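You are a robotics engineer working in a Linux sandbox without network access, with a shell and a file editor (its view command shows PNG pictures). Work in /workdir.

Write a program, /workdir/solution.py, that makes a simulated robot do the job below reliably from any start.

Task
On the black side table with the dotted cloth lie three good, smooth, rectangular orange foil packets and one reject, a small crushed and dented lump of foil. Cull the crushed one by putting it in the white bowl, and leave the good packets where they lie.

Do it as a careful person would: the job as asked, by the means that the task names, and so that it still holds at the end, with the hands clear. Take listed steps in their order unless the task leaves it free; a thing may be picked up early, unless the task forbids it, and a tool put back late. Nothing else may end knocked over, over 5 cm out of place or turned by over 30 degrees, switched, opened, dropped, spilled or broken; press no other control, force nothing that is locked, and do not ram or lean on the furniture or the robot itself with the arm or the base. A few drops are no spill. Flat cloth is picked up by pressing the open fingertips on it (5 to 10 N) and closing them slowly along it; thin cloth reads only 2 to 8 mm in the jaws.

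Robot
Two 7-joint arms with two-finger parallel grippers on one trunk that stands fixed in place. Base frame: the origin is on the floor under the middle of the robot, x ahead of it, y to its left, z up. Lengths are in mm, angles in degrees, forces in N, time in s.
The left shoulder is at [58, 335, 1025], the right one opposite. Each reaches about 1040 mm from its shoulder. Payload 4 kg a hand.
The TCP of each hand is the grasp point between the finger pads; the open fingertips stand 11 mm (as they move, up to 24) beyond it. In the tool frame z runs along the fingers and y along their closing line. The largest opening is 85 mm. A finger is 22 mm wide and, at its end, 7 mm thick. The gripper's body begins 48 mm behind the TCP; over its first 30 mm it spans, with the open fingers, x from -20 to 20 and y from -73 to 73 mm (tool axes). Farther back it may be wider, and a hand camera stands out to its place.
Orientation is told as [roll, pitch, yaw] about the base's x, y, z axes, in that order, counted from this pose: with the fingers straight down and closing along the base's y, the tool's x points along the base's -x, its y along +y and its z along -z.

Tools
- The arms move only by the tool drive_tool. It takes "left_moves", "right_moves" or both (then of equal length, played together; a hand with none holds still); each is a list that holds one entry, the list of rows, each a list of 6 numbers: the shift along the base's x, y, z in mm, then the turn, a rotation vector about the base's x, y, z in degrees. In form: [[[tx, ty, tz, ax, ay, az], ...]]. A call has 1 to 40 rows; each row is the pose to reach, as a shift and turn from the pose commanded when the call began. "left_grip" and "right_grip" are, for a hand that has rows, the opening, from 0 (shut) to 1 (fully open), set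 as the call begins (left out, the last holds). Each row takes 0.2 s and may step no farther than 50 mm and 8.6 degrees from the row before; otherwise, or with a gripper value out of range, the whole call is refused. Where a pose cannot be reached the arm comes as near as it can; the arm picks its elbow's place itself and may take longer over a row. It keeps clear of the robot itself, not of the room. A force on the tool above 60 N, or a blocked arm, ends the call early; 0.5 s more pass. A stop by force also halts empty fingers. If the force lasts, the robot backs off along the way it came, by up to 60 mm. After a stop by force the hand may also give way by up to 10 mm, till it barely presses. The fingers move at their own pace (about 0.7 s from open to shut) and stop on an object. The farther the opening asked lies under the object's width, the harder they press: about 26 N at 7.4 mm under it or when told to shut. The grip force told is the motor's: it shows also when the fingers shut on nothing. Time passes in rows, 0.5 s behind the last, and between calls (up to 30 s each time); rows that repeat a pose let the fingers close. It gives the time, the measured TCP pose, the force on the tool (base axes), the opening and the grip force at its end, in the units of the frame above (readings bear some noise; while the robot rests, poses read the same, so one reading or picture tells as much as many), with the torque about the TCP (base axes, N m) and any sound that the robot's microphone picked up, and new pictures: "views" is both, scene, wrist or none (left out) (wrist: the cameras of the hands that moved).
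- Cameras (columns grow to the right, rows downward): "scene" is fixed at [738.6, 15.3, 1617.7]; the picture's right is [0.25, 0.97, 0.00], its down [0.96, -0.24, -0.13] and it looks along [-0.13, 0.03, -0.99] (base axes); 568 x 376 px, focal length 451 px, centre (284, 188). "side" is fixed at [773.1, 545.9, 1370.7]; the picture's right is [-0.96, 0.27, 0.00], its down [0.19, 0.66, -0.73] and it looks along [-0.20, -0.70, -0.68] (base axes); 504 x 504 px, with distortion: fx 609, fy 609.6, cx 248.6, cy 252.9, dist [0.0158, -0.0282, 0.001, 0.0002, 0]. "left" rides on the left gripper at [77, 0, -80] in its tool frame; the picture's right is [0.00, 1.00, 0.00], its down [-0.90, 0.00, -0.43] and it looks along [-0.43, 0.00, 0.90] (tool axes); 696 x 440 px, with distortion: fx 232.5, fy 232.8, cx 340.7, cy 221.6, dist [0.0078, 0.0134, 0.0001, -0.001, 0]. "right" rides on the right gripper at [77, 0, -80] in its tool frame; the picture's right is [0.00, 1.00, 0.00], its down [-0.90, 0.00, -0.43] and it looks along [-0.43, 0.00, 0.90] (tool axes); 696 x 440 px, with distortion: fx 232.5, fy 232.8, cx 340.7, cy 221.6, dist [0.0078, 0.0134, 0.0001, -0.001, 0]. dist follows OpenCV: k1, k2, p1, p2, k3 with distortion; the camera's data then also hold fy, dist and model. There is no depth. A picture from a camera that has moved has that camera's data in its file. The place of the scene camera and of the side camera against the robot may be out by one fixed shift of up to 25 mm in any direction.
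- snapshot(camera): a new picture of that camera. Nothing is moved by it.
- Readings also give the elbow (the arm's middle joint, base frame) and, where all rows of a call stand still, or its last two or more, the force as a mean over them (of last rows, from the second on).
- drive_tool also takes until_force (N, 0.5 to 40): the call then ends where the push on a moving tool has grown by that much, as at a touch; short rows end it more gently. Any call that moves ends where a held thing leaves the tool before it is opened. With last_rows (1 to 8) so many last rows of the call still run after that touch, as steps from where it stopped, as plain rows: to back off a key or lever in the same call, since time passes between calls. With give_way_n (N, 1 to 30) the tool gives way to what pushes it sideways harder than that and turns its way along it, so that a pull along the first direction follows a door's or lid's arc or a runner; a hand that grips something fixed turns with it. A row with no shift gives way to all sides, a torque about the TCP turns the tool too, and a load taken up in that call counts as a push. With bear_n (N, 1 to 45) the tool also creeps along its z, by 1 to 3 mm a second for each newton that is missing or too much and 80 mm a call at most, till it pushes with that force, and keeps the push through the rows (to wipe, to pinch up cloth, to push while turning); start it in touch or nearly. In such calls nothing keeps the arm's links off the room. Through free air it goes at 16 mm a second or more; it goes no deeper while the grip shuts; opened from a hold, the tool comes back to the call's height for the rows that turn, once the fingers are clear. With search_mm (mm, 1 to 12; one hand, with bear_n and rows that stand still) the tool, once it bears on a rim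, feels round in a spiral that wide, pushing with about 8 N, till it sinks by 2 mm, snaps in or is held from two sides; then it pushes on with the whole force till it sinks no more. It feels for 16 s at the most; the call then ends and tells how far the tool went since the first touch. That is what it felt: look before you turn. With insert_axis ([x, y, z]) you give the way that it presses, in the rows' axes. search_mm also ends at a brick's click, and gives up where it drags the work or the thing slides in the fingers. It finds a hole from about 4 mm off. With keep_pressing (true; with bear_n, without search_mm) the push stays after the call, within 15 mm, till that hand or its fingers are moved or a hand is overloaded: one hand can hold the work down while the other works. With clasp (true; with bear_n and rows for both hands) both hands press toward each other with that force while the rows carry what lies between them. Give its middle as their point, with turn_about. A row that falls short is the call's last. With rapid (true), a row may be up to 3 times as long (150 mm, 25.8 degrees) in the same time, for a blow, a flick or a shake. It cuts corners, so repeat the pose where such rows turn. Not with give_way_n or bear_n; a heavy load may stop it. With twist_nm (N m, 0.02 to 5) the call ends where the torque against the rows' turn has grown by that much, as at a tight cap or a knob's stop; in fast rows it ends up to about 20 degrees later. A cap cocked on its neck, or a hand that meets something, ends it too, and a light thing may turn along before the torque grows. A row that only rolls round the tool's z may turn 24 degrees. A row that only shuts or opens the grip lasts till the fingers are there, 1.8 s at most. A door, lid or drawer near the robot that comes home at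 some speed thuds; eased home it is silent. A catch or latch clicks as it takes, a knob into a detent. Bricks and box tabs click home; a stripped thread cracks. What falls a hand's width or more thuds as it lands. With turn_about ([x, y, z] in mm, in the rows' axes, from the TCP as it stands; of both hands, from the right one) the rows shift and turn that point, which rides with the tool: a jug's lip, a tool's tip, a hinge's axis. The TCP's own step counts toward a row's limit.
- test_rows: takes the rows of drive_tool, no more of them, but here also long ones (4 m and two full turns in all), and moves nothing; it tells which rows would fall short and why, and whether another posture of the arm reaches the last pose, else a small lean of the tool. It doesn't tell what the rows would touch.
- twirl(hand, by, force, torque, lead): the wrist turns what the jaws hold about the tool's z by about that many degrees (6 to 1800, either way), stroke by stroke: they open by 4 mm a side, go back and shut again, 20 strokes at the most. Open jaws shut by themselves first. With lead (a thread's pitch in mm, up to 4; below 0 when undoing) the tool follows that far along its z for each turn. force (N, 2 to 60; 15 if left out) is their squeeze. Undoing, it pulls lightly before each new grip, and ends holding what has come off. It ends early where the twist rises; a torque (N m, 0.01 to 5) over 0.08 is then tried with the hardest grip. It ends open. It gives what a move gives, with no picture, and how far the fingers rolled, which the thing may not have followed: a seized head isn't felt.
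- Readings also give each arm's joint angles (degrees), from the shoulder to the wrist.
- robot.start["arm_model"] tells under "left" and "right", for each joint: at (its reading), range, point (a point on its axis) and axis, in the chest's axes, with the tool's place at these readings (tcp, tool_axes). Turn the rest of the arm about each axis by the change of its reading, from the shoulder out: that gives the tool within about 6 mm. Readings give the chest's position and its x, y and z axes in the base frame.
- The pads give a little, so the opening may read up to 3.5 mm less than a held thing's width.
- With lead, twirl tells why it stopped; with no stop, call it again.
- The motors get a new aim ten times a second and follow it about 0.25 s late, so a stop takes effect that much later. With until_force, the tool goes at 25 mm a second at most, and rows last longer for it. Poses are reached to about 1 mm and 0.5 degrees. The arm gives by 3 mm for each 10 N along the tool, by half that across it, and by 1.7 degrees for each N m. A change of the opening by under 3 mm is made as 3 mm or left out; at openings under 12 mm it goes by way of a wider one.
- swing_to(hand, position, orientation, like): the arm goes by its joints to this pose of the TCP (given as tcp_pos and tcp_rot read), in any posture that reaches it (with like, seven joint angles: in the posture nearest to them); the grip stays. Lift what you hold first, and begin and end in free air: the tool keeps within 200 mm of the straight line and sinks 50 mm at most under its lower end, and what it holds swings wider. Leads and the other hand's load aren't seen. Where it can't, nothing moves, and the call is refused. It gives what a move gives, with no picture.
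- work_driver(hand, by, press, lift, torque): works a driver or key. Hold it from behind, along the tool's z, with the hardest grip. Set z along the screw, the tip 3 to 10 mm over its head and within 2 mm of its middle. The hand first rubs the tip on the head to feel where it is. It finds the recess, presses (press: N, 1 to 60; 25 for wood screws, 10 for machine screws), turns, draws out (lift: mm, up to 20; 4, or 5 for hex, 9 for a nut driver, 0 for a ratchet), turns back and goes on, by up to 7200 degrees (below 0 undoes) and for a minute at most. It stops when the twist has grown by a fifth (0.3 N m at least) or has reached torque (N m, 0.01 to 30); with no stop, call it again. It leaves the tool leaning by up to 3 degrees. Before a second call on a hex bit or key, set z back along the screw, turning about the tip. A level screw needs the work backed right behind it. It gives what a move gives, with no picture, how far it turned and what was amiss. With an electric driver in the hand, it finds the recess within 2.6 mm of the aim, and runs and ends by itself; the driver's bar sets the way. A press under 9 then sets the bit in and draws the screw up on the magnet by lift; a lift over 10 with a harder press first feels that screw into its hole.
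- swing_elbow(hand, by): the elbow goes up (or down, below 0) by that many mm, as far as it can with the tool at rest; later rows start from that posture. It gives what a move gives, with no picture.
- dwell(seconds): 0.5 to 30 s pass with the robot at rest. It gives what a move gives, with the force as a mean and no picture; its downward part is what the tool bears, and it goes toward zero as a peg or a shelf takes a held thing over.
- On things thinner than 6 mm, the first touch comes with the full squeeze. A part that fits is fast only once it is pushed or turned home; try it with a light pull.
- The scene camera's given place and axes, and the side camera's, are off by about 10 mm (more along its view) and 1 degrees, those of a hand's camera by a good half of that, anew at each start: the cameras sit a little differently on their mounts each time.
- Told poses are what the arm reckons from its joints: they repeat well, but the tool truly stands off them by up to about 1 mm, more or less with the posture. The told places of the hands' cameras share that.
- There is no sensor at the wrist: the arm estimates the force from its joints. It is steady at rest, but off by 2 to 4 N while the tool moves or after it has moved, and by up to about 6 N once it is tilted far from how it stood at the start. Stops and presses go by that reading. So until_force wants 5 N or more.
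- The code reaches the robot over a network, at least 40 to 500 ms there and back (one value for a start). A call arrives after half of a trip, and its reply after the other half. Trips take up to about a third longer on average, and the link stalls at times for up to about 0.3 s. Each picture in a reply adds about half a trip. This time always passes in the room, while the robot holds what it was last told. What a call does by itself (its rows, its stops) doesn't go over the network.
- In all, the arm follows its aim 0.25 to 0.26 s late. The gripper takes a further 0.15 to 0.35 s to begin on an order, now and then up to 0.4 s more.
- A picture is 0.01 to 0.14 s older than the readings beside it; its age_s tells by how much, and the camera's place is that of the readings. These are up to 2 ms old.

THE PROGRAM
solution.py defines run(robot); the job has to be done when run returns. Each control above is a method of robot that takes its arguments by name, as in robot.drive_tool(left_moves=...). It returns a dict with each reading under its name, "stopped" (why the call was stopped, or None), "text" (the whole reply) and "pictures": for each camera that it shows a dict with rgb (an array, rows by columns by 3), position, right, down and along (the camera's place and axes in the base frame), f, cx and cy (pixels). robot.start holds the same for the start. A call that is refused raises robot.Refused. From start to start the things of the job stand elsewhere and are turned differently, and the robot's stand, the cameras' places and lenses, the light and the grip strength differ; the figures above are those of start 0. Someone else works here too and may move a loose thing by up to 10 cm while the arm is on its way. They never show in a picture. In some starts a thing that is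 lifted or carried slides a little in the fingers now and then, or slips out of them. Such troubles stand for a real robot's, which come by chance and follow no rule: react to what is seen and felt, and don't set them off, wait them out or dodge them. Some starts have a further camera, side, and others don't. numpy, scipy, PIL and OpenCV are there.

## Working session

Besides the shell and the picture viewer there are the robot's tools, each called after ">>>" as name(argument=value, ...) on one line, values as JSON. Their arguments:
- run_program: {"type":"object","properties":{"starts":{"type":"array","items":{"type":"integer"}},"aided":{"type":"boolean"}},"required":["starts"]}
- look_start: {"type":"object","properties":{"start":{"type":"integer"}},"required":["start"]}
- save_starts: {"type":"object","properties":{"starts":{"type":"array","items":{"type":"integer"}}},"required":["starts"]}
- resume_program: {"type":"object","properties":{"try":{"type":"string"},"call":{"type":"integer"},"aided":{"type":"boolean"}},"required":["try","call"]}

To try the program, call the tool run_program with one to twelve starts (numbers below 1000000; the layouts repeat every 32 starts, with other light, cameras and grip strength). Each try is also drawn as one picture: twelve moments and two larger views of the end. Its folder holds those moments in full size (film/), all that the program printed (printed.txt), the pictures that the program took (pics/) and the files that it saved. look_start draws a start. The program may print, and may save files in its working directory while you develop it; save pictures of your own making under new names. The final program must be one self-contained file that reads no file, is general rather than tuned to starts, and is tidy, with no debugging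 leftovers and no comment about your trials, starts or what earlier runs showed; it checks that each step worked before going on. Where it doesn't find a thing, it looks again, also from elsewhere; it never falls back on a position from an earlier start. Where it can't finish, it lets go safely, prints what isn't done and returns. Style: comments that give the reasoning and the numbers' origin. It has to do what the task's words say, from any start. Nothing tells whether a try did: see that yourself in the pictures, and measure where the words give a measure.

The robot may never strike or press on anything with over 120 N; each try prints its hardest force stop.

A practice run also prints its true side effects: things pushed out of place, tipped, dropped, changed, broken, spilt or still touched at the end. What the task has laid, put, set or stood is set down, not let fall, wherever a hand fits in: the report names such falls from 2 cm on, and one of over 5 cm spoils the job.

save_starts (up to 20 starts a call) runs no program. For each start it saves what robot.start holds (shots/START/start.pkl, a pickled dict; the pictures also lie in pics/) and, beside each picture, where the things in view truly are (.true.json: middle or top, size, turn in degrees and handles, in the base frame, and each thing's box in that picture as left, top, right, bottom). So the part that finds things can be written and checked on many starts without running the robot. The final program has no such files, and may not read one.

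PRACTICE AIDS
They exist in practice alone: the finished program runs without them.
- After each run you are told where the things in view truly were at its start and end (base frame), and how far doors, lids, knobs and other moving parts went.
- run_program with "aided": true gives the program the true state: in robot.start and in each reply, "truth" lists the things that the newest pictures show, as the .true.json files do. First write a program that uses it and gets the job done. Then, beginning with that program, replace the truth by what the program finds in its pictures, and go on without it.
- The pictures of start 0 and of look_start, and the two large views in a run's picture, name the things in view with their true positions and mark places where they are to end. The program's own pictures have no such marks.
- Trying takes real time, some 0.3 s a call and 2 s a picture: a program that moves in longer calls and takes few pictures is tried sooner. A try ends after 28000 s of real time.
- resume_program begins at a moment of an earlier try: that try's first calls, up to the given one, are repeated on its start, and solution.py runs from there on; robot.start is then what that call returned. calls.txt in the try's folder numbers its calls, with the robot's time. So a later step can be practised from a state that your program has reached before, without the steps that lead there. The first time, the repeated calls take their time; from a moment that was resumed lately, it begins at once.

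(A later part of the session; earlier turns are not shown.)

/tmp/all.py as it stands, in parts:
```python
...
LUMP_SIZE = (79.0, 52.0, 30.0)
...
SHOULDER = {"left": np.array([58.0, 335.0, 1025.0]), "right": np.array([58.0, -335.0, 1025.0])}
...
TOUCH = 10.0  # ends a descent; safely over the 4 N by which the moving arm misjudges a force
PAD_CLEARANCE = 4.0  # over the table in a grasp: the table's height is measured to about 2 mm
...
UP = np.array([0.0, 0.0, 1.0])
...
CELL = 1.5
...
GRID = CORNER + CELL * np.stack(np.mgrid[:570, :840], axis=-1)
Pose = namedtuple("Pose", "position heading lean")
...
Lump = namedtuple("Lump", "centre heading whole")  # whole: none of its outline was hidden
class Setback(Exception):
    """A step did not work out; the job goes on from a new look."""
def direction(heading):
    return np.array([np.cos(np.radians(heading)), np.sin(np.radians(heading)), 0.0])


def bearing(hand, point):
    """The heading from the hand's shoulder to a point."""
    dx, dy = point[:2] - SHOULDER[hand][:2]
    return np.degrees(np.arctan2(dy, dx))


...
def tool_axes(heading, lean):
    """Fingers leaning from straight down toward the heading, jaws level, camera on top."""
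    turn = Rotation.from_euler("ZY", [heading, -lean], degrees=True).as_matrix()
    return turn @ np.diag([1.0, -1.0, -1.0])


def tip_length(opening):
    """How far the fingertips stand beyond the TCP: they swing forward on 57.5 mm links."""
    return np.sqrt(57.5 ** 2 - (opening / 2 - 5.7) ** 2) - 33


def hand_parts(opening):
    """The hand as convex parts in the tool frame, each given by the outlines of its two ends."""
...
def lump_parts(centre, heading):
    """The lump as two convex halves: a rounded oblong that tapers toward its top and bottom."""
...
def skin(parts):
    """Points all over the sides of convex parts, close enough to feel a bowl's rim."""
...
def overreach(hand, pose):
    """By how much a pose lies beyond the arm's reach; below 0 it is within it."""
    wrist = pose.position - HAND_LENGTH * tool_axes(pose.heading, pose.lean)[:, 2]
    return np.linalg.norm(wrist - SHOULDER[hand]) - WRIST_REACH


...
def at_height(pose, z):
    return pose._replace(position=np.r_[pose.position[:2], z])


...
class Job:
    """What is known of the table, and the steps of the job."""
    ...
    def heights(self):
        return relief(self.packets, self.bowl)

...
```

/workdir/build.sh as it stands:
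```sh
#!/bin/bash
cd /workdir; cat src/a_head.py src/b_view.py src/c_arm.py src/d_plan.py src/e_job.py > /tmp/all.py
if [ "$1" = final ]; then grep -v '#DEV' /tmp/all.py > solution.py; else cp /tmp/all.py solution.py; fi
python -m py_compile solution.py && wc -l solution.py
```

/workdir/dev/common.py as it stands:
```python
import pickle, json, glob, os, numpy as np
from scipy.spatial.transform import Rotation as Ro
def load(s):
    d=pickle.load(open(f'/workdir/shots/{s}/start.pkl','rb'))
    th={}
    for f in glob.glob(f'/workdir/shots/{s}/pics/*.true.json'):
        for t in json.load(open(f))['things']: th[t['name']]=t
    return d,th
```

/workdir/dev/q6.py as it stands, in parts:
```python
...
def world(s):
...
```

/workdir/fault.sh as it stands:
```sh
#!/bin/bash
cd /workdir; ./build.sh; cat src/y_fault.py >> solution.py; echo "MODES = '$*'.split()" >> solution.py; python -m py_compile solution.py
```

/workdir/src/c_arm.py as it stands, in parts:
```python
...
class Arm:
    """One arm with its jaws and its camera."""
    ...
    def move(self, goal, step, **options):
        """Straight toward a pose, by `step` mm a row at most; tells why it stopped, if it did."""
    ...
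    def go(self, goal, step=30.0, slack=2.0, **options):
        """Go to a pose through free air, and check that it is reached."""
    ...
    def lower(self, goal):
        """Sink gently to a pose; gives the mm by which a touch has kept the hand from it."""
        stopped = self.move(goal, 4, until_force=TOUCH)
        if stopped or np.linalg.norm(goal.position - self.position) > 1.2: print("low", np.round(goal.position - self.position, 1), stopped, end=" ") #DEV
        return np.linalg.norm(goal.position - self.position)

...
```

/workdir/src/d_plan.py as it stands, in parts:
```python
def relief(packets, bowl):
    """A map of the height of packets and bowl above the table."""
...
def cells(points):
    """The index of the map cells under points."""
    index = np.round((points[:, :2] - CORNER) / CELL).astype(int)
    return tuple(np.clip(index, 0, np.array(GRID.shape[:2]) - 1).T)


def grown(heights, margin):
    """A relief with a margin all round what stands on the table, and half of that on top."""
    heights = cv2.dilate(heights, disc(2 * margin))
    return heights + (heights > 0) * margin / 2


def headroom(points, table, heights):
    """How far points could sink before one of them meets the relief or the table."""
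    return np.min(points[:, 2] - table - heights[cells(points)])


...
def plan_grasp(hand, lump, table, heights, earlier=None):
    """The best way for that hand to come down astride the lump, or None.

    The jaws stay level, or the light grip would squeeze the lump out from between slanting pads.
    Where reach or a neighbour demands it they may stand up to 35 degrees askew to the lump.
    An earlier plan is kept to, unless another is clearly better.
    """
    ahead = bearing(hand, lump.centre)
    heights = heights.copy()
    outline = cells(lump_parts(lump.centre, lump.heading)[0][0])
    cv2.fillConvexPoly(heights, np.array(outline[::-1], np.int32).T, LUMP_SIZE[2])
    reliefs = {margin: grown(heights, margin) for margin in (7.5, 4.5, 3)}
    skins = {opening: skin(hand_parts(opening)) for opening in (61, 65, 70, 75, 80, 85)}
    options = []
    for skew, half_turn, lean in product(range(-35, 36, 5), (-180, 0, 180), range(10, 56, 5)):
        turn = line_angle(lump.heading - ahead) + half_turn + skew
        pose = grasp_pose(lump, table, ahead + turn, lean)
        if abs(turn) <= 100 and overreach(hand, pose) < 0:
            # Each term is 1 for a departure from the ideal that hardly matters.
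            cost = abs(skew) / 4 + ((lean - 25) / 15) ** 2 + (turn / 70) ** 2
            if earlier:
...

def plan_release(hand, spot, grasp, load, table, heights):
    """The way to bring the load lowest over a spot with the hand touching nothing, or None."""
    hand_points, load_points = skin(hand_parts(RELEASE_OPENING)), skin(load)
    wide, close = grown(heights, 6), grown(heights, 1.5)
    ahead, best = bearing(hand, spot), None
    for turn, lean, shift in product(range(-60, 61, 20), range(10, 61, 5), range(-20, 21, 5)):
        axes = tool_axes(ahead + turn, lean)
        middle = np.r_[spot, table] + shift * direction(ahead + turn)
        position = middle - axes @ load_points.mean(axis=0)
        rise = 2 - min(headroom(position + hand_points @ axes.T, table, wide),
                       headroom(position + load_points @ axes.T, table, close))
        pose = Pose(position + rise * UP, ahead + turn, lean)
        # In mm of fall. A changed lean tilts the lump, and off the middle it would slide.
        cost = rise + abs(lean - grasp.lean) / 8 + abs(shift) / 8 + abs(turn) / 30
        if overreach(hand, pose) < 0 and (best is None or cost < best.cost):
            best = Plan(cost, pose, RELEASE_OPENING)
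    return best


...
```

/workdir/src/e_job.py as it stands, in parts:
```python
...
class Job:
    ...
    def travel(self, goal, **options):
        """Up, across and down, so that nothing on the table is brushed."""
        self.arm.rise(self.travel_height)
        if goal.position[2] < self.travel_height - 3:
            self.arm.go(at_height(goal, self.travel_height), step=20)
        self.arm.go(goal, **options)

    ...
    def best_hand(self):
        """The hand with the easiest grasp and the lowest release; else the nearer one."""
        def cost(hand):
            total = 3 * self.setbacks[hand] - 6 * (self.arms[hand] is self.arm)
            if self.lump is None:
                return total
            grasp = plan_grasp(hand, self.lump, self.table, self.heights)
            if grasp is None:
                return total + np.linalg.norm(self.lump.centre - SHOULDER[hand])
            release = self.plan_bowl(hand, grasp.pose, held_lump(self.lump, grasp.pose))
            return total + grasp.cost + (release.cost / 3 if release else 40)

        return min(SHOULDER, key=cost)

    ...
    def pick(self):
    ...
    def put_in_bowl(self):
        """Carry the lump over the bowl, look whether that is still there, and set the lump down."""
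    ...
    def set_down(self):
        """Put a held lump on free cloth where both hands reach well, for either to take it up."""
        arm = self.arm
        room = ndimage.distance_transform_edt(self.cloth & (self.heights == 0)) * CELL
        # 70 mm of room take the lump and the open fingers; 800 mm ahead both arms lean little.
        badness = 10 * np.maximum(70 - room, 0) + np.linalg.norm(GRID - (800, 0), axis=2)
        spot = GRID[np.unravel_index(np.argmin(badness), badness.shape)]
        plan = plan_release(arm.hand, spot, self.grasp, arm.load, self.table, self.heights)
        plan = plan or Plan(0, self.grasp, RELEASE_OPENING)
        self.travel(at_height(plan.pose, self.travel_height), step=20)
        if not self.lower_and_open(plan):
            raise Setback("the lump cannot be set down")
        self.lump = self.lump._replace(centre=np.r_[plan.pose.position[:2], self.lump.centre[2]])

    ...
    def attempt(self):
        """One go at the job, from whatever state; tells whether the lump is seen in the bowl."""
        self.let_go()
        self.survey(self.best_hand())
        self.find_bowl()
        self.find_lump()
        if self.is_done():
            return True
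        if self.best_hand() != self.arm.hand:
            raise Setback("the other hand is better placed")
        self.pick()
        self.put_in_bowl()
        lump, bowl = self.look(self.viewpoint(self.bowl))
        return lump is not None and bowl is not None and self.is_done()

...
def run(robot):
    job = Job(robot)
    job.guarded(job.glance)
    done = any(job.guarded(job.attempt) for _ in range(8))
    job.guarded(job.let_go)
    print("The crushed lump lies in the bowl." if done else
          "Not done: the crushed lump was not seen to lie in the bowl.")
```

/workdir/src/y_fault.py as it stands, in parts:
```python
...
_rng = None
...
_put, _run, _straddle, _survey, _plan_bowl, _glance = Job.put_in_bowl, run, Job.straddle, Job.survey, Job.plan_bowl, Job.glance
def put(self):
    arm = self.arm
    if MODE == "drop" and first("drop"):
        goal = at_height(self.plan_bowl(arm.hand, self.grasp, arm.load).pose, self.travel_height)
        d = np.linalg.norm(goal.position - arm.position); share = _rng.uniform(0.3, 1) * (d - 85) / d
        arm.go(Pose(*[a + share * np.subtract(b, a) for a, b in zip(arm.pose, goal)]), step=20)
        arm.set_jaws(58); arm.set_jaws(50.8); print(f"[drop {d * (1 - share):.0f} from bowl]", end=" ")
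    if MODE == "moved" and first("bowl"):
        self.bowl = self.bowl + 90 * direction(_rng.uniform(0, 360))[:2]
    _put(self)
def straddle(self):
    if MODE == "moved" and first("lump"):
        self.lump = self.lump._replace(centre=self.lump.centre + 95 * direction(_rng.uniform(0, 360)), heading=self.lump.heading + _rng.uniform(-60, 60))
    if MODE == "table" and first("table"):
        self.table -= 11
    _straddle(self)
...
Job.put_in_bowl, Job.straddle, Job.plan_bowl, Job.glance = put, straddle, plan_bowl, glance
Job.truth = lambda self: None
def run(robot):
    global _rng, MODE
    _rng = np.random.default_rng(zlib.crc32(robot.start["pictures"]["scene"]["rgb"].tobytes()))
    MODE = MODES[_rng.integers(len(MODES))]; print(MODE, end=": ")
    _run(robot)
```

>>> run_program(starts=[2059,2060,2061,2062,2063,2064,2065,2066,2067,2068,2069,2070], aided=true)

```text
start 2059: the program ran to its end; ended at 139 s after 66 calls; force stops 0; side effects: none; picture: runs/043_start2059/film.png
truly, at the start (base frame, mm): crumpled foil wad middle [796.0, 261.0, 717.0], turned 75.0 degrees; rag bowl middle [815.0, -25.0, 736.0], turned 109.0 degrees
truly, at the end (base frame, mm): crumpled foil wad middle [820.0, -28.0, 728.0], turned -26.0 degrees; rag bowl middle [815.0, -25.0, 736.0], turned 109.0 degrees; gold foil packet middle [950.0, 166.0, 713.0], turned -90.0 degrees
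blind: Setback: no scene camera
left 702.0 g(l25 o70 s-5) g(l25 o75 s-5) m [1 0] 5 m [1 1] -2 52.4/0.0 51.7/0.5 51.7/0.3 51.2/1.4 f 0.78 rel(c34 l25) f 0.89 sq 1.0 The crushed lump lies in the bowl.

start 2060: the program ran to its end; ended at 228 s after 127 calls; force stops 0; side effects: none; picture: runs/043_start2060/film.png
truly, at the start (base frame, mm): crumpled foil wad middle [695.0, 274.0, 717.0], turned -102.0 degrees; rag bowl middle [831.0, -54.0, 736.0], turned -26.0 degrees; gold foil packet middle [750.0, 405.0, 714.0], turned 0.0 degrees
truly, at the end (base frame, mm): crumpled foil wad middle [831.0, -55.0, 725.0], turned 153.0 degrees; rag bowl middle [831.0, -54.0, 736.0], turned -25.0 degrees; gold foil packet middle [950.0, 185.0, 713.0], turned -90.0 degrees
relay: right 703.0 g(l40 o70 s0) g(l40 o70 s0) m [ 0 -1] 0 m [-3  3] -2 52.0/0.0 51.7/0.5 51.7/0.2 51.1/0.9 f 0.89 Setback: the right hand does not reach into the bowl
f 0.89 sq 1.0 left 703.0 g(l25 o65 s0) g(l35 o65 s0) g(l40 o65 s0) m [0 0] -1 m [-3  3] -4 52.4/0.1 51.7/0.5 51.1/1.3 f 0.89 rel(c38 l30) f 0.91 sq 0.9 The crushed lump lies in the bowl.

start 2061: the program ran to its end; ended at 125 s after 63 calls; force stops 0; side effects: none; picture: runs/043_start2061/film.png
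truly, at the start (base frame, mm): crumpled foil wad middle [827.0, 211.0, 717.0], turned -40.0 degrees; rag bowl middle [828.0, -122.0, 736.0], turned 7.0 degrees
truly, at the end (base frame, mm): crumpled foil wad middle [837.0, -128.0, 731.0], turned -32.0 degrees; rag bowl middle [828.0, -122.0, 736.0], turned 7.0 degrees; gold foil packet middle [1052.0, 100.0, 713.0], turned -90.0 degrees
blind: Setback: no scene camera
left 701.0 g(l25 o70 s0) g(l25 o75 s0) m [1 0] -1 m [3 1] -4 52.5/0.1 51.6/0.5 51.6/0.4 51.3/1.5 f 0.85 rel(c44 l35) f 0.88 sq 1.6 The crushed lump lies in the bowl.

start 2062: the program ran to its end; ended at 187 s after 82 calls; force stops 0; side effects: none; picture: runs/043_start2062/film.png
truly, at the start (base frame, mm): crumpled foil wad middle [798.0, 50.0, 717.0], turned -175.0 degrees; rag bowl middle [701.0, -172.0, 736.0], turned 159.0 degrees; gold foil packet middle [750.0, 188.0, 713.0], turned 0.0 degrees
truly, at the end (base frame, mm): crumpled foil wad middle [701.0, -172.0, 725.0], turned -169.0 degrees; rag bowl middle [701.0, -172.0, 736.0], turned 159.0 degrees; gold foil packet middle [950.0, -42.0, 713.0], turned -90.0 degrees; gold foil packet middle [750.0, 188.0, 713.0], turned 0.0 degrees
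table: right 703.0 g(l25 o75 s0) g(l25 o75 s0) m [-1  0] 0 m [-3  2] -1 51.5/1.0 sq 52.1/1.0 sq 51.5/2.4 sq 51.1/2.5 sq 52.4/1.1 sq 51.1/2.8 f 0.87 rel(c29 l20) f 0.88 sq 2.0 The crushed lump lies in the bowl.

start 2063: the program ran to its end; ended at 291 s after 147 calls; force stops 0; side effects: none; picture: runs/043_start2063/film.png
truly, at the start (base frame, mm): crumpled foil wad middle [837.0, 322.0, 717.0], turned 12.0 degrees; rag bowl middle [827.0, 10.0, 736.0], turned -70.0 degrees
truly, at the end (base frame, mm): crumpled foil wad middle [832.0, 6.0, 729.0], turned -25.0 degrees; rag bowl middle [827.0, 10.0, 736.0], turned -70.0 degrees; gold foil packet middle [1000.0, 222.0, 713.0], turned -90.0 degrees
table: left 704.0 g(l25 o75 s0) g(l25 o75 s0) m [0 0] 1 m [ 0 -2] -2 54.0/0.1 53.2/0.2 52.0/0.1 50.1/5.1 f 0.17 Setback: the lump has not come up with the jaws
left 703.0 g(l25 o70 s0) g(l25 o70 s0) m [ 0 -1] 0 m [2 1] -3 52.4/0.1 51.2/0.1 51.2/0.1 51.2/0.1 51.2/0.1 51.2/0.1 51.2/0.1 51.2/0.1 51.2/0.1 50.8/0.5 50.4/1.3 f 0.96 rel(c35 l25) f 0.89 sq 1.3 The crushed lump lies in the bowl.

start 2064: the program ran to its end; ended at 150 s after 74 calls; force stops 0; side effects: none; picture: runs/043_start2064/film.png
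truly, at the start (base frame, mm): crumpled foil wad middle [722.0, 162.0, 717.0], turned 78.0 degrees; rag bowl middle [806.0, -75.0, 736.0], turned -130.0 degrees
truly, at the end (base frame, mm): crumpled foil wad middle [805.0, -75.0, 725.0], turned 37.0 degrees; rag bowl middle [806.0, -75.0, 736.0], turned -130.0 degrees; gold foil packet middle [1000.0, 133.0, 713.0], turned -90.0 degrees
moved: right 702.0 g(l35 o75 s0) LUMP MOVED [-24. -91.] g(l30 o75 s0) g(l30 o70 s0) m [-1  0] -2 m [2 1] -3 52.0/0.0 51.6/0.4 51.6/0.3 51.1/1.2 f 0.92 rel(c33 l20) f 0.94 BOWL MOVED [ 56. -69.] rel(c34 l20) f 0.95 sq 1.0 The crushed lump lies in the bowl.

start 2065: the program ran to its end; ended at 137 s after 78 calls; force stops 0; side effects: none; picture: runs/043_start2065/film.png
truly, at the start (base frame, mm): crumpled foil wad middle [843.0, 277.0, 717.0], turned 179.0 degrees; rag bowl middle [740.0, 24.0, 736.0], turned -139.0 degrees; gold foil packet middle [809.0, 368.0, 714.0], turned 0.0 degrees
truly, at the end (base frame, mm): crumpled foil wad middle [740.0, 22.0, 725.0], turned 151.0 degrees; rag bowl middle [740.0, 24.0, 736.0], turned -139.0 degrees; gold foil packet middle [1000.0, 144.0, 713.0], turned -90.0 degrees; gold foil packet middle [809.0, 368.0, 714.0], turned 0.0 degrees
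moved: left 702.0 g(l25 o70 s0) LUMP MOVED [95.  6.] g(l25 o70 s15) g(l15 o65 s0) g(l20 o65 s5) m [0 0] -5 m [-4  4] -4 52.4/0.1 51.7/0.5 51.7/0.4 51.3/1.6 f 0.91 rel(c32 l20) f 0.88 BOWL MOVED [-86. -23.] rel(c32 l15) f 0.89 sq 1.4 The crushed lump lies in the bowl.

start 2066: the program ran to its end; ended at 599 s after 436 calls; force stops 0; side effects: foil wad broken; picture: runs/043_start2066/film.png
truly, at the start (base frame, mm): crumpled foil wad middle [838.0, 185.0, 717.0], turned 105.0 degrees; rag bowl middle [842.0, -175.0, 736.0], turned 155.0 degrees
truly, at the end (base frame, mm): crumpled foil wad middle [841.0, -179.0, 725.0], turned 152.0 degrees; rag bowl middle [842.0, -175.0, 736.0], turned 155.0 degrees; gold foil packet middle [1004.0, 50.0, 713.0], turned -90.0 degrees
table: left 705.0 g(l35 o70 s5) g(l40 o70 s5) low [-0.4 -0.4 -1.5] None m [0 0] -5 m [-3  4] -3 54.4/0.1 53.2/0.1 52.4/0.1 51.6/0.3 50.8/0.2 50.8/0.6 50.8/0.2 51.6/0.1 50.8/0.4 50.8/0.0 50.8/0.1 50.8/0.1 50.8/0.1 50.8/0.1 50.8/0.1 50.8/0.0 50.8/0.0 50.8/0.1 50.8/0.1 50.8/0.1 50.8/0.1 50.8/0.0 50.8/0.0 50.4/0.5 50.4/0.3 50.4/0.1 50.4/0.1 50.4/0.1 50.4/0.1 50.4/0.1 50.4/0.1 50.4/0.1 50.4/0.1 50.4/0.1 50.4/0.1 50.4/0.1 50.4/0.1 50.4/0.1 50.4/0.0 50.4/0.1 50.4/0.1 50.4/0.1 50.4/0.0 48.8/0.8 48.8/0.1 48.8/0.1 48.8/0.1 48.8/0.1 48.8/0.1 48.8/0.0 48.8/0.1 48.8/0.1 48.8/0.0 48.8/0.0 48.8/0.1 48.8/0.1 48.8/0.1 48.8/0.1 48.8/0.1 48.8/0.1 48.8/0.1 48.8/0.1 48.8/0.0 48.0/0.1 48.0/0.1 48.0/0.1 46.8/0.1 46.8/0.1 46.8/0.1 46.0/0.1 46.0/0.1 46.0/0.1 44.8/0.1 44.8/0.0 44.8/0.1 44.4/0.5 44.4/0.3 44.4/0.1 44.0/0.9 f 0.83 rel(c40 l45) f 0.87 sq 0.9 The crushed lump lies in the bowl.

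start 2067: the program ran to its end; ended at 165 s after 77 calls; force stops 0; side effects: none; picture: runs/043_start2067/film.png
truly, at the start (base frame, mm): crumpled foil wad middle [841.0, 34.0, 717.0], turned 39.0 degrees; rag bowl middle [906.0, -148.0, 736.0], turned -14.0 degrees
truly, at the end (base frame, mm): crumpled foil wad middle [911.0, -146.0, 728.0], turned 11.0 degrees; rag bowl middle [906.0, -148.0, 736.0], turned -14.0 degrees; gold foil packet middle [1013.0, 50.0, 713.0], turned -90.0 degrees
moved: right 702.0 g(l25 o75 s0) LUMP MOVED [46. 83.] g(l30 o75 s0) g(l30 o75 s0) m [ 0 -1] -1 m [3 1] -1 52.4/0.1 51.6/0.3 51.6/0.5 51.6/0.3 51.2/1.2 f 0.93 rel(c34 l20) f 0.94 BOWL MOVED [80. 31.] rel(c40 l30) f 0.92 sq 1.0 The crushed lump lies in the bowl.

start 2068: the program ran to its end; ended at 143 s after 68 calls; force stops 0; side effects: none; picture: runs/043_start2068/film.png
truly, at the start (base frame, mm): crumpled foil wad middle [745.0, -110.0, 717.0], turned -90.0 degrees; rag bowl middle [930.0, -143.0, 736.0], turned -156.0 degrees; gold foil packet middle [761.0, 280.0, 714.0], turned 0.0 degrees
truly, at the end (base frame, mm): crumpled foil wad middle [942.0, -142.0, 731.0], turned -168.0 degrees; rag bowl middle [930.0, -143.0, 736.0], turned -156.0 degrees; gold foil packet middle [961.0, 50.0, 713.0], turned -90.0 degrees; gold foil packet middle [761.0, 280.0, 714.0], turned 0.0 degrees
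table: right 702.0 g(l25 o70 s0) g(l25 o70 s0) low [-0.4 -0.1 -2.4] None m [0 1] -1 m [0 3] -2 52.5/0.4 sq 52.5/0.2 51.5/0.5 50.6/4.4 f 0.88 BOWL MOVED [15.  0.] rel(c39 l35) f 0.91 rel(c37 l35) f 0.91 sq 3.8 The crushed lump lies in the bowl.

start 2069: the program ran to its end; ended at 274 s after 128 calls; force stops 0; side effects: none; picture: runs/043_start2069/film.png
truly, at the start (base frame, mm): crumpled foil wad middle [736.0, 347.0, 717.0], turned 86.0 degrees; rag bowl middle [889.0, -4.0, 736.0], turned 151.0 degrees
truly, at the end (base frame, mm): crumpled foil wad middle [888.0, -4.0, 725.0], turned 18.0 degrees; rag bowl middle [889.0, -4.0, 736.0], turned 151.0 degrees; gold foil packet middle [1000.0, 209.0, 713.0], turned -90.0 degrees; gold foil packet middle [800.0, 439.0, 713.0], turned 0.0 degrees
relay: left 704.0 g(l25 o70 s0) g(l25 o70 s0) m [0 0] 1 m [0 1] -1 52.4/0.0 51.7/0.4 51.7/0.4 51.1/0.9 f 0.92 Setback: the left hand does not reach into the bowl
f 0.91 sq 1.0 right 703.0 g(l25 o75 s0) g(l25 o75 s0) m [1 0] 2 m [3 1] -1 52.4/0.1 51.7/0.5 51.7/0.5 51.1/1.1 f 0.93 rel(c43 l35) f 0.92 sq 1.1 The crushed lump lies in the bowl.

start 2070: the program ran to its end; ended at 232 s after 133 calls; force stops 0; side effects: none; picture: runs/043_start2070/film.png
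truly, at the start (base frame, mm): crumpled foil wad middle [923.0, 89.0, 717.0], turned -159.0 degrees; rag bowl middle [799.0, -118.0, 736.0], turned -18.0 degrees
truly, at the end (base frame, mm): crumpled foil wad middle [799.0, -127.0, 729.0], turned 129.0 degrees; rag bowl middle [799.0, -118.0, 736.0], turned -18.0 degrees; gold foil packet middle [1050.0, -2.0, 713.0], turned -90.0 degrees; gold foil packet middle [850.0, 228.0, 713.0], turned 0.0 degrees
relay: right 701.0 g(l55 o75 s0) g(l55 o75 s0) m [1 1] -1 m [-2  3] -4 52.5/0.1 51.5/0.5 51.5/0.2 51.5/0.4 51.2/1.5 f 0.8 Setback: the right hand does not reach into the bowl
f 0.8 sq 1.2 left 704.0 g(l30 o65 s-5) g(l25 o65 s-5) m [1 0] 4 m [0 3] -2 52.5/0.1 51.5/0.6 51.5/0.6 51.2/1.8 f 0.92 rel(c38 l30) f 0.88 sq 1.5 The crushed lump lies in the bowl.
```

```bash
cd /workdir; python - <<'E'
s=open('src/c_arm.py').read()
s=s.replace('''        stopped = self.move(goal, 4, until_force=TOUCH)
        if stopped or np.linalg.norm(goal.position - self.position) > 1.2: print("low", np.round(goal.position - self.position, 1), stopped, end=" ") #DEV
''','''        f0 = np.array(self.force) #DEV
        stopped = self.move(goal, 4, until_force=TOUCH)
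        print("low", np.round(goal.position - self.position, 1), f0, np.array(self.force), self.opening, stopped and stopped[:60], end=" ") #DEV
''')
open('src/c_arm.py','w').write(s)
s=open('src/y_fault.py').read()
s=s.replace('self.table -= 11','self.table = 702 - int(_rng.integers(3, 16)); print("table", self.table, end=" ")')
s=s.replace('''Job.truth = lambda''','''def stop(self):
    if MODE == "table": raise SystemError
    return _close(self)
_close = Arm.close_lightly
Arm.close_lightly = stop
Job.truth = lambda''').replace('    _run(robot)','''    try: _run(robot)
    except SystemError: pass''')
open('src/y_fault.py','w').write(s)
E
./fault.sh table
```

```text
941 solution.py
```

>>> run_program(starts=[2062,2063,2066,2068,2070,2071,2072,2073], aided=true)

```text
start 2062: the program ran to its end; ended at 63 s after 22 calls; force stops 0; side effects: none; picture: runs/044_start2062/film.png
truly, at the start (base frame, mm): crumpled foil wad middle [798.0, 50.0, 717.0], turned -175.0 degrees; rag bowl middle [701.0, -172.0, 736.0], turned 159.0 degrees; gold foil packet middle [750.0, 188.0, 713.0], turned 0.0 degrees
truly, at the end (base frame, mm): crumpled foil wad middle [797.0, 53.0, 717.0], turned -176.0 degrees; rag bowl middle [701.0, -172.0, 736.0], turned 159.0 degrees; gold foil packet middle [750.0, 188.0, 713.0], turned 0.0 degrees; gold foil packet middle [950.0, -42.0, 713.0], turned -90.0 degrees; gold foil packet middle [950.0, 158.0, 713.0], turned -70.0 degrees
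table: right 704.0 table 694 g(l25 o75 s0) g(l25 o75 s0) low [-0.2  0.5  0.3] [ 0.   2.6 -1.7] [-1.6  0.   0.9] 75.3 None m [-2  0] 0 m [-3  2] -2

start 2063: the program ran to its end; ended at 63 s after 22 calls; force stops 0; side effects: none; picture: runs/044_start2063/film.png
truly, at the start (base frame, mm): crumpled foil wad middle [837.0, 322.0, 717.0], turned 12.0 degrees; rag bowl middle [827.0, 10.0, 736.0], turned -70.0 degrees
truly, at the end (base frame, mm): crumpled foil wad middle [838.0, 322.0, 717.0], turned 10.0 degrees; rag bowl middle [827.0, 10.0, 736.0], turned -70.0 degrees; gold foil packet middle [800.0, 452.0, 714.0], turned 0.0 degrees; gold foil packet middle [1000.0, 222.0, 713.0], turned -90.0 degrees; gold foil packet middle [1000.0, 422.0, 713.0], turned -70.0 degrees
table: left 703.0 table 695 g(l25 o75 s0) g(l25 o75 s0) low [-0.  -0.2  1.2] [ 1.3 -1.4 -1.4] [ 0.3 -2.2  0.2] 75.1 None m [-1  0] 1 m [ 0 -2] -2

start 2066: the program ran to its end; ended at 55 s after 21 calls; force stops 0; side effects: none; picture: runs/044_start2066/film.png
truly, at the start (base frame, mm): crumpled foil wad middle [838.0, 185.0, 717.0], turned 105.0 degrees; rag bowl middle [842.0, -175.0, 736.0], turned 155.0 degrees
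truly, at the end (base frame, mm): crumpled foil wad middle [840.0, 188.0, 717.0], turned 108.0 degrees; rag bowl middle [842.0, -175.0, 736.0], turned 155.0 degrees; gold foil packet middle [804.0, 280.0, 713.0], turned 0.0 degrees; gold foil packet middle [1004.0, 250.0, 713.0], turned -70.0 degrees; gold foil packet middle [1004.0, 50.0, 713.0], turned -90.0 degrees
table: left 704.0 table 695 g(l35 o75 s5) g(l40 o70 s5) low [-0.2 -0.1 -0.4] [-2.6 -3.2  0.3] [-1.  -1.9  1.2] 70.4 None m [0 0] -6 m [-2  2] -3

start 2068: the program ran to its end; ended at 63 s after 22 calls; force stops 0; side effects: none; picture: runs/044_start2068/film.png
truly, at the start (base frame, mm): crumpled foil wad middle [745.0, -110.0, 717.0], turned -90.0 degrees; rag bowl middle [930.0, -143.0, 736.0], turned -156.0 degrees; gold foil packet middle [761.0, 280.0, 714.0], turned 0.0 degrees
truly, at the end (base frame, mm): crumpled foil wad middle [742.0, -114.0, 717.0], turned -92.0 degrees; rag bowl middle [930.0, -143.0, 736.0], turned -156.0 degrees; gold foil packet middle [961.0, 50.0, 713.0], turned -90.0 degrees; gold foil packet middle [761.0, 280.0, 714.0], turned 0.0 degrees; gold foil packet middle [961.0, 250.0, 713.0], turned -70.0 degrees
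table: right 704.0 table 697 g(l25 o70 s0) g(l25 o75 s0) low [ 0.5 -0.4 -0.5] [-1.   0.4 -0.4] [-1.1  0.2 -1.2] 75.2 None m [-1 -1] -1 m [-5  3] -3

start 2070: the program ran to its end; ended at 66 s after 28 calls; force stops 0; side effects: none; picture: runs/044_start2070/film.png
truly, at the start (base frame, mm): crumpled foil wad middle [923.0, 89.0, 717.0], turned -159.0 degrees; rag bowl middle [799.0, -118.0, 736.0], turned -18.0 degrees
truly, at the end (base frame, mm): crumpled foil wad middle [919.0, 90.0, 717.0], turned -162.0 degrees; rag bowl middle [799.0, -118.0, 736.0], turned -18.0 degrees; gold foil packet middle [850.0, 228.0, 713.0], turned 0.0 degrees; gold foil packet middle [1050.0, -2.0, 713.0], turned -90.0 degrees; gold foil packet middle [1050.0, 198.0, 713.0], turned -70.0 degrees
table: right 701.0 table 690 g(l55 o75 s0) g(l55 o75 s0) low [-0.9 -0.4 -4.5] [ 0.5 -1.3 -0.2] [ 1.4 -1.5  2.7] 75.2 None g(l55 o75 s0) low [ 0.3 -0.1  0.4] [-0.3 -2.7 -2. ] [ 1.5 -1.3 -0.9] 75.2 None m [0 0] 0 m [-4  3] -4

start 2071: the program ran to its end; ended at 64 s after 22 calls; force stops 0; side effects: none; picture: runs/044_start2071/film.png
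truly, at the start (base frame, mm): crumpled foil wad middle [898.0, 160.0, 717.0], turned 178.0 degrees; rag bowl middle [850.0, -117.0, 736.0], turned -144.0 degrees
truly, at the end (base frame, mm): crumpled foil wad middle [895.0, 164.0, 717.0], turned 175.0 degrees; rag bowl middle [850.0, -117.0, 736.0], turned -144.0 degrees; gold foil packet middle [930.0, 280.0, 713.0], turned 0.0 degrees; gold foil packet middle [1130.0, 50.0, 713.0], turned -90.0 degrees
table: left 703.0 table 697 g(l25 o70 s0) g(l25 o75 s0) low [-0.2  0.1 -0.1] [0.4 0.4 0.2] [-0.5  0.2 -0.9] 75.2 None m [-1  0] -1 m [-5  3] -3

start 2072: the program ran to its end; ended at 66 s after 22 calls; force stops 0; side effects: none; picture: runs/044_start2072/film.png
truly, at the start (base frame, mm): crumpled foil wad middle [748.0, 267.0, 717.0], turned 16.0 degrees; rag bowl middle [890.0, -35.0, 736.0], turned -117.0 degrees; gold foil packet middle [800.0, 443.0, 713.0], turned 0.0 degrees
truly, at the end (base frame, mm): crumpled foil wad middle [748.0, 270.0, 717.0], turned 13.0 degrees; rag bowl middle [890.0, -35.0, 736.0], turned -117.0 degrees; gold foil packet middle [800.0, 443.0, 713.0], turned 0.0 degrees; gold foil packet middle [1000.0, 213.0, 713.0], turned -90.0 degrees; gold foil packet middle [1000.0, 413.0, 713.0], turned -70.0 degrees
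table: right 703.0 table 692 g(l50 o75 s0) g(l50 o75 s0) low [-0.2  0.  -1.7] [0.7 0.6 1.7] [ 0.3 -1.7  4.4] 75.6 None m [ 0 -1] 0 m [-1 -1] -4

start 2073: the program ran to its end; ended at 52 s after 22 calls; force stops 0; side effects: none; picture: runs/044_start2073/film.png
truly, at the start (base frame, mm): crumpled foil wad middle [704.0, 168.0, 717.0], turned -76.0 degrees; rag bowl middle [697.0, -31.0, 736.0], turned -165.0 degrees
truly, at the end (base frame, mm): crumpled foil wad middle [703.0, 166.0, 717.0], turned -78.0 degrees; rag bowl middle [697.0, -31.0, 736.0], turned -165.0 degrees; gold foil packet middle [750.0, 382.0, 713.0], turned 0.0 degrees; gold foil packet middle [950.0, 152.0, 713.0], turned -90.0 degrees; gold foil packet middle [950.0, 352.0, 713.0], turned -70.0 degrees
table: left 703.0 table 692 g(l25 o70 s0) LUMP MOVED [1. 6.] g(l25 o70 s0) low [-0.4  0.4 -1.9] [ 0.2 -2.1 -0.4] [ 0.9 -0.1  4.6] 70.7 None m [0 0] 1 m [ 1 -1] -1
```

```bash
cd /workdir/dev; cat q6.py; python - <<'E'
from common import *
d,th=load(2); print({k:v for k,v in th.items()})
E
```

```text
from common import *
import time
np.set_printoptions(suppress=True,linewidth=200,precision=1)
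exec(''.join(open(f'../src/{n}.py').read() for n in('a_head','b_view','c_arm','d_plan')))
def world(s):
    th={}
    for f in glob.glob(f'/workdir/shots/{s}/pics/*.true.json'):
        for t in json.load(open(f))['things']: th[tuple(t['centre'])]=t
    pk=np.zeros(GRID.shape[:2],np.uint8)
    for t in th.values():
        if 'packet' in t['name']: cv2.fillConvexPoly(pk,np.round((cv2.boxPoints((tuple(t['centre'][:2]),tuple(t['size'][:2]),t['yaw']))-CORNER)/CELL)[:,::-1].astype(np.int32),1)
        if 'wad' in t['name']: lump=Lump(np.array(t['centre']),t['yaw'],True)
        if 'bowl' in t['name']: b=np.array(t['centre'][:2])
    return lump,pk>0,b
if __name__=='__main__':
  for s in range(32):
    lump,pk,b=world(s); H=relief(pk,b); o=f'{s:2d}'; t=time.time()
    for h in SHOULDER:
        g=plan_grasp(h,lump,702,H)
        if g is None: o+=f' | {h[0]} none'+' '*52; continue
        load=held_lump(lump,g.pose); r=plan_release(h,b,g.pose,load,702,H)
        o+=f" | {h[0]} c{g.cost:4.1f} skew{line_angle(g.pose.heading-lump.heading):4.0f} turn{g.pose.heading-bearing(h,lump.centre):4.0f} l{g.pose.lean} o{g.opening}"
        o+=' rel none'+' '*14 if r is None else f" rel c{r.cost:3.0f} l{r.pose.lean} z{(r.pose.position+tool_axes(*r.pose[1:])@skin(load).mean(0))[2]-702:3.0f} t{r.pose.heading-bearing(h,b):4.0f}"
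    print(o,round(time.time()-t,1))
{'crumpled foil wad': {'name': 'crumpled foil wad', 'centre': [849.0, 114.0, 717.0], 'size': [79.0, 52.0, 30.0], 'yaw': 122.0, 'tilt': 0, 'foot_top_z': [702.0, 732.0], 'box': [273, 304, 304, 328]}, 'rag bowl': {'name': 'rag bowl', 'centre': [842.0, -66.0, 736.0], 'size': [150.0, 148.0, 68.0], 'yaw': 106.0, 'tilt': 0, 'foot_top_z': [702.0, 770.0], 'box': [159, 299, 199, 337]}}
```

```bash
cd /workdir; python - <<'E'
s=open('src/d_plan.py').read()
s=s.replace('''    heights = heights.copy()
    outline = cells(lump_parts(lump.centre, lump.heading)[0][0])
    cv2.fillConvexPoly(heights, np.array(outline[::-1], np.int32).T, LUMP_SIZE[2])
    reliefs = {margin: grown(heights, margin) for margin in (7.5, 4.5, 3)}
''','''    reliefs = {margin: grown(with_lump(heights, lump), margin) for margin in (7.5, 4.5, 3)}
''')
s=s.replace('''def grown(''','''def waist(lump):
    """The lump's outline from above."""
    return lump_parts(lump.centre, lump.heading)[0][0]


def with_lump(heights, lump):
    outline = np.array(cells(waist(lump))[::-1], np.int32).T
    return np.maximum(heights, cv2.fillConvexPoly(np.zeros_like(heights), outline, LUMP_SIZE[2]))


def elbow_room(cloth, heights):
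    """A map of how far it is to the nearest packet, to the bowl or to the cloth's edge."""
    return ndimage.distance_transform_edt(cloth & (heights == 0)) * CELL


def grown(''')
s=s.replace('''def plan_release(''','''def plan_push(hand, lump, table, heights, cloth):
    """Start and end of a stroke of the shut fingers that slides the lump to more room, or None."""
    room, ahead = elbow_room(cloth, heights), bearing(hand, lump.centre)
    others, everything = grown(heights, 4.5), grown(with_lump(heights, lump), 4.5)
    points = skin(hand_parts(0))
    strokes = []
    for course, length in product(range(0, 360, 15), (30, 60, 90)):
        way = direction(course)
        places = room[cells(np.linspace(lump.centre, lump.centre + length * way))]
        # It must gain room, and on its way come no nearer to anything than it is.
        if places[-1] > places[0] + 5 and places.min() > places[0] - 3:
            strokes.append((length / 4 - min(places[-1], 80), way, length))
    for _, way, length in sorted(strokes, key=lambda stroke: stroke[0]):
        # Half a fingertip's diagonal is 13 mm; 7 more keep it off the lump as it comes down.
        behind = np.max((lump.centre - waist(lump)) @ way) + 20
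        for turn, lean in product(sorted(range(-90, 91, 30), key=abs), (25, 10, 40, 55)):
            axes = tool_axes(ahead + turn, lean)
            rise = table + 2 * PAD_CLEARANCE - np.min(points @ axes[2]) - lump.centre[2]
            tip = axes @ (0, 0, tip_length(0)) * (1, 1, 0)
            start = lump.centre + rise * UP - tip - behind * way
            path = [Pose(position, ahead + turn, lean)
                    for position in np.linspace(start, start + (length + 10) * way, 8)]
            if all(overreach(hand, pose) < 0 and headroom(
                    pose.position + points @ axes.T, table, others if step else everything) > 0
                    for step, pose in enumerate(path)):
                return path[0], path[-1]
    return None


def plan_release(''')
open('src/d_plan.py','w').write(s)
E
cd dev; cat > q14.py <<'E'
from q6 import *
rng=np.random.default_rng(0); n=blocked=solved=0; T=[]
for it in range(260):
    s=it%32; lump,pk,b=world(s); H=relief(pk,b)
    # packets' pattern and cloth, roughly
    cloth=(GRID[...,0]>min(lump.centre[0]-60,b[0]-80))&(GRID[...,0]<1200)&(GRID[...,1]>min(b[1],lump.centre[1])-90)&(GRID[...,1]<lump.centre[1]+250)
    c=lump.centre[:2]+rng.uniform(0,1)*(b-lump.centre[:2])+rng.normal(0,35,2)
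    l=Lump(np.r_[c,717],rng.uniform(-90,90),True); w=waist(l)
    if np.linalg.norm(w[:,:2]-b,axis=1).min()<54 or np.linalg.norm(c-b)<76 or pk[cells(w)].any() or not cloth[cells(w)].all(): continue
    n+=1; log=[]
    for k in range(4):
        if any(plan_grasp(h,l,702,H) for h in SHOULDER):
            if k: solved+=1; log.append('ok')
            break
        if k==0: blocked+=1
        t=time.time(); ps=[plan_push(h,l,702,H,cloth) for h in SHOULDER]; T.append(time.time()-t)
        log.append(f"d{np.linalg.norm(l.centre[:2]-b):.0f}"+''.join('-' if p is None else h[0] for h,p in zip(SHOULDER,ps)))
        p=ps[0] or ps[1]
        if p is None: break
        d=p[1].position-p[0].position; l=l._replace(centre=l.centre+d*(1-10/np.linalg.norm(d)))
    if log: print(s,*log,end=' | ')
print('\n',n,blocked,solved,np.max(T))
E
python q14.py
```

```text
14 d112lr ok | 21 d124lr ok | 1 d95l- ok | 15 d133lr ok | 23 d144lr ok | 16 d82-- | 19 d145lr d160lr d165lr d176l- | 22 d95-- | 23 d156lr d173l- d193l- d215l- | 25 d98l- ok | 8 d112l- ok | 22 d110l- d169-- | 6 d96lr d154lr d162l- d174l- | 8 d138l- d159l- d178l- d199-- | 27 d105lr ok | 10 d114lr d156lr d163lr ok | 26 d137lr ok | 3 d97lr ok | 23 d113l- d132-- | 29 d119lr ok | 
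 150 20 12 0.33662891387939453
```

```bash
cd /workdir; python - <<'E'
s=open('src/d_plan.py').read()
a=s.index('def plan_push'); b=s.index('def plan_release')
s=s[:a]+'''def plan_push(hand, lump, table, heights, cloth):
    """Start and end of a stroke of the shut fingers that slides the lump free, or None."""
    room, ahead = elbow_room(cloth, heights), bearing(hand, lump.centre)
    others, everything = grown(heights, 4.5), grown(with_lump(heights, lump), 4.5)
    points = skin(hand_parts(0))
    strokes = []
    for way, length in product(map(direction, range(0, 360, 15)), (30, 60, 90)):
        track = np.linspace(lump.centre, lump.centre + length * way)
        if room[cells(track)].min() > min(room[cells(track)][0] - 3, LUMP_SIZE[0] / 2):
            strokes.append((awkwardness(track[-1, :2], room[cells(track)][-1]), way, length))
    for _, way, length in sorted(strokes, key=lambda stroke: stroke[0]):
        # Half a fingertip's diagonal is 13 mm; 7 more keep it off the lump as it comes down.
        behind = np.max((lump.centre - waist(lump)) @ way) + 20
        for turn, lean in product(sorted(range(-90, 91, 30), key=abs), (25, 10, 40, 55)):
            axes = tool_axes(ahead + turn, lean)
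            rise = table + 2 * PAD_CLEARANCE - np.min(points @ axes[2]) - lump.centre[2]
            tip = axes @ (0, 0, tip_length(0)) * (1, 1, 0)
            start = lump.centre + rise * UP - tip - behind * way
            path = [Pose(position, ahead + turn, lean)
                    for position in np.linspace(start, start + (length + 10) * way, 8)]
            if all(overreach(hand, pose) < 0 and headroom(
                    pose.position + points @ axes.T, table, others if step else everything) > 0
                    for step, pose in enumerate(path)):
                return path[0], path[-1]
    return None


'''+s[b:]
s=s.replace('''def grown(''','''def awkwardness(place, room):
    """How poor a place with so much room round it is for taking the lump up again.

    70 mm of room take the lump and the open fingers; 750 mm ahead both arms can turn the hand far.
    """
    return 3 * np.maximum(70 - room, 0) + np.linalg.norm(place - (750, 0), axis=-1)


def grown(''')
open('src/d_plan.py','w').write(s)
E
cd dev; python q14.py
```

```text
14 d112lr ok | 21 d124lr d143lr d146l- d147l- | 1 d95lr ok | 15 d133lr d146lr d150l- d144l- | 23 d144lr ok | 16 d82-- | 19 d145lr ok | 22 d95-- | 23 d156lr d151l- d143-- | 25 d98l- ok | 8 d112l- ok | 22 d110l- d146l- d150-- | 6 d96lr d154lr d146l- d144l- | 8 d138l- d147l- d145-- | 27 d105lr ok | 10 d114lr d156lr d123lr ok | 26 d137lr ok | 3 d97lr ok | 23 d113l- d132-- | 29 d119lr ok | 
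 150 20 11 0.36109232902526855
```

```bash
cd /workdir; python - <<'E'
s=open('src/d_plan.py').read()
a=s.index('def plan_push'); b=s.index('def plan_release')
s=s[:a]+'''def plan_stroke(hand, lump, way, length, table, heights):
    """The poses in which the shut fingers slide the lump along, touching nothing else, or None."""
    others, everything = grown(heights, 4.5), grown(with_lump(heights, lump), 4.5)
    points, ahead = skin(hand_parts(0)), bearing(hand, lump.centre)
    # The fingertips come down 20 mm behind it: half their diagonal, and 7 to spare.
    start = lump.centre - (np.max((lump.centre - waist(lump)) @ way) + 20) * way
    track = np.linspace(start, start + (length + 10) * way, 8)
    for turn, lean in product(sorted(range(-90, 91, 30), key=abs), (25, 10, 40, 55)):
        axes = tool_axes(ahead + turn, lean)
        level = table + 2 * PAD_CLEARANCE - np.min(points @ axes[2])
        poses = [at_height(Pose(place - tip_length(0) * axes[:, 2], ahead + turn, lean), level)
                 for place in track]
        if all(overreach(hand, pose) < 0 and headroom(pose.position + points @ axes.T, table,
                                                      others if step else everything) > 0
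               for step, pose in enumerate(poses)):
            return poses
    return None


def plan_push(hand, lump, table, heights, cloth):
    """A stroke after which a hemmed-in lump can be grasped; else one that gains room, or None."""
    room = elbow_room(cloth, heights)
    best, most_room = None, room[cells(lump.centre[None])][0] + 10
    for length, way in product((40, 70, 100), map(direction, range(0, 360, 20))):
        moved = lump._replace(centre=lump.centre + length * way)
        rooms = room[cells(np.linspace(lump.centre, moved.centre))]
        # On its way it may come no nearer to anything than it is, or than half its length.
        if rooms.min() > min(rooms[0] - 3, LUMP_SIZE[0] / 2):
            stroke = plan_stroke(hand, lump, way, length, table, heights)
            if stroke and any(plan_grasp(other, moved, table, heights) for other in SHOULDER):
                return stroke
            if stroke and rooms[-1] > most_room:
                best, most_room = stroke, rooms[-1]
    return best


'''+s[b:]
a=s.index('def awkwardness'); b=s.index('def grown(')
s=s[:a]+s[b:]
open('src/d_plan.py','w').write(s)
E
cd dev; sed -i 's/p\[1\].position/p[-1].position/' q14.py; python q14.py
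```

```text
14 d112lr ok | 21 d124lr ok | 1 d95-- | 15 d133lr ok | 23 d144lr ok | 16 d82-- | 19 d145lr ok | 22 d95-- | 23 d156lr ok | 25 d98l- ok | 8 d112l- ok | 22 d110l- d149-- | 6 d96lr d157l- ok | 8 d138l- d221-- | 27 d105lr ok | 10 d114lr ok | 26 d137lr ok | 3 d97lr ok | 23 d113-- | 29 d119lr ok | 
 150 20 14 1.9253416061401367
```

```bash
cd /workdir; python - <<'E'
def sub(f,*pairs):
    s=open(f).read()
    for a,b in pairs:
        assert s.count(a)==1,(f,a)
        s=s.replace(a,b)
    open(f,'w').write(s)
sub('src/e_job.py',
('''        """The hand with the easiest grasp and the lowest release; else the nearer one."""
        def cost(hand):
''','''        """The hand with the easiest grasp and the lowest release; else one that can push."""
        def cost(hand):
            # A change of hands is worth some cost, or two setbacks of the hand at work.
'''),
('''                return total + np.linalg.norm(self.lump.centre - SHOULDER[hand])
''','''                push = plan_push(hand, self.lump, self.table, self.heights, self.cloth)
                return total + (100 if push else 200)
'''),
('''    def straddle(self):''','''    def push_free(self):
        """Slide a lump that cannot be grasped to where it can."""
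        arm = self.arm
        stroke = plan_push(arm.hand, self.lump, self.table, self.heights, self.cloth)
        if stroke is None:
            raise Setback(f"the {arm.hand} hand can neither grasp the lump nor push it free")
        print("PUSH", np.round(self.lump.centre[:2]), round(self.lump.heading), np.round(stroke[-1].position - stroke[0].position)[:2], round(stroke[0].heading), stroke[0].lean, end=" ") #DEV
        self.travel(at_height(stroke[0], self.travel_height), opening=0)
        if arm.lower(stroke[0]) < 3:
            for pose in (stroke[-1], stroke[-2]):  # there, and back off it before rising
                arm.go(pose, step=4, until_force=TOUCH)
        arm.rise(self.travel_height)

    def straddle(self):'''),
('''        room = ndimage.distance_transform_edt(self.cloth & (self.heights == 0)) * CELL
''','''        room = elbow_room(self.cloth, self.heights)
'''),
('''        self.pick()
        self.put_in_bowl()
''','''        if plan_grasp(self.arm.hand, self.lump, self.table, self.heights) is None:
            self.push_free()
            return False
        self.pick()
        self.put_in_bowl()
'''),
('for _ in range(8))','for _ in range(10))'))
sub('src/c_arm.py',('''        f0 = np.array(self.force) #DEV
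''',''),('''        print("low", np.round(goal.position - self.position, 1), f0, np.array(self.force), self.opening, stopped and stopped[:60], end=" ") #DEV
''','''        if stopped or np.linalg.norm(goal.position - self.position) > 2: print("low", np.round(goal.position - self.position, 1), stopped, end=" ") #DEV
'''))
sub('src/y_fault.py',('share = _rng.uniform(0.3, 1) * (d - 85) / d','share = (d - _rng.uniform(85, 115)) / d'))
E
./fault.sh drop
```

```text
1006 solution.py
```

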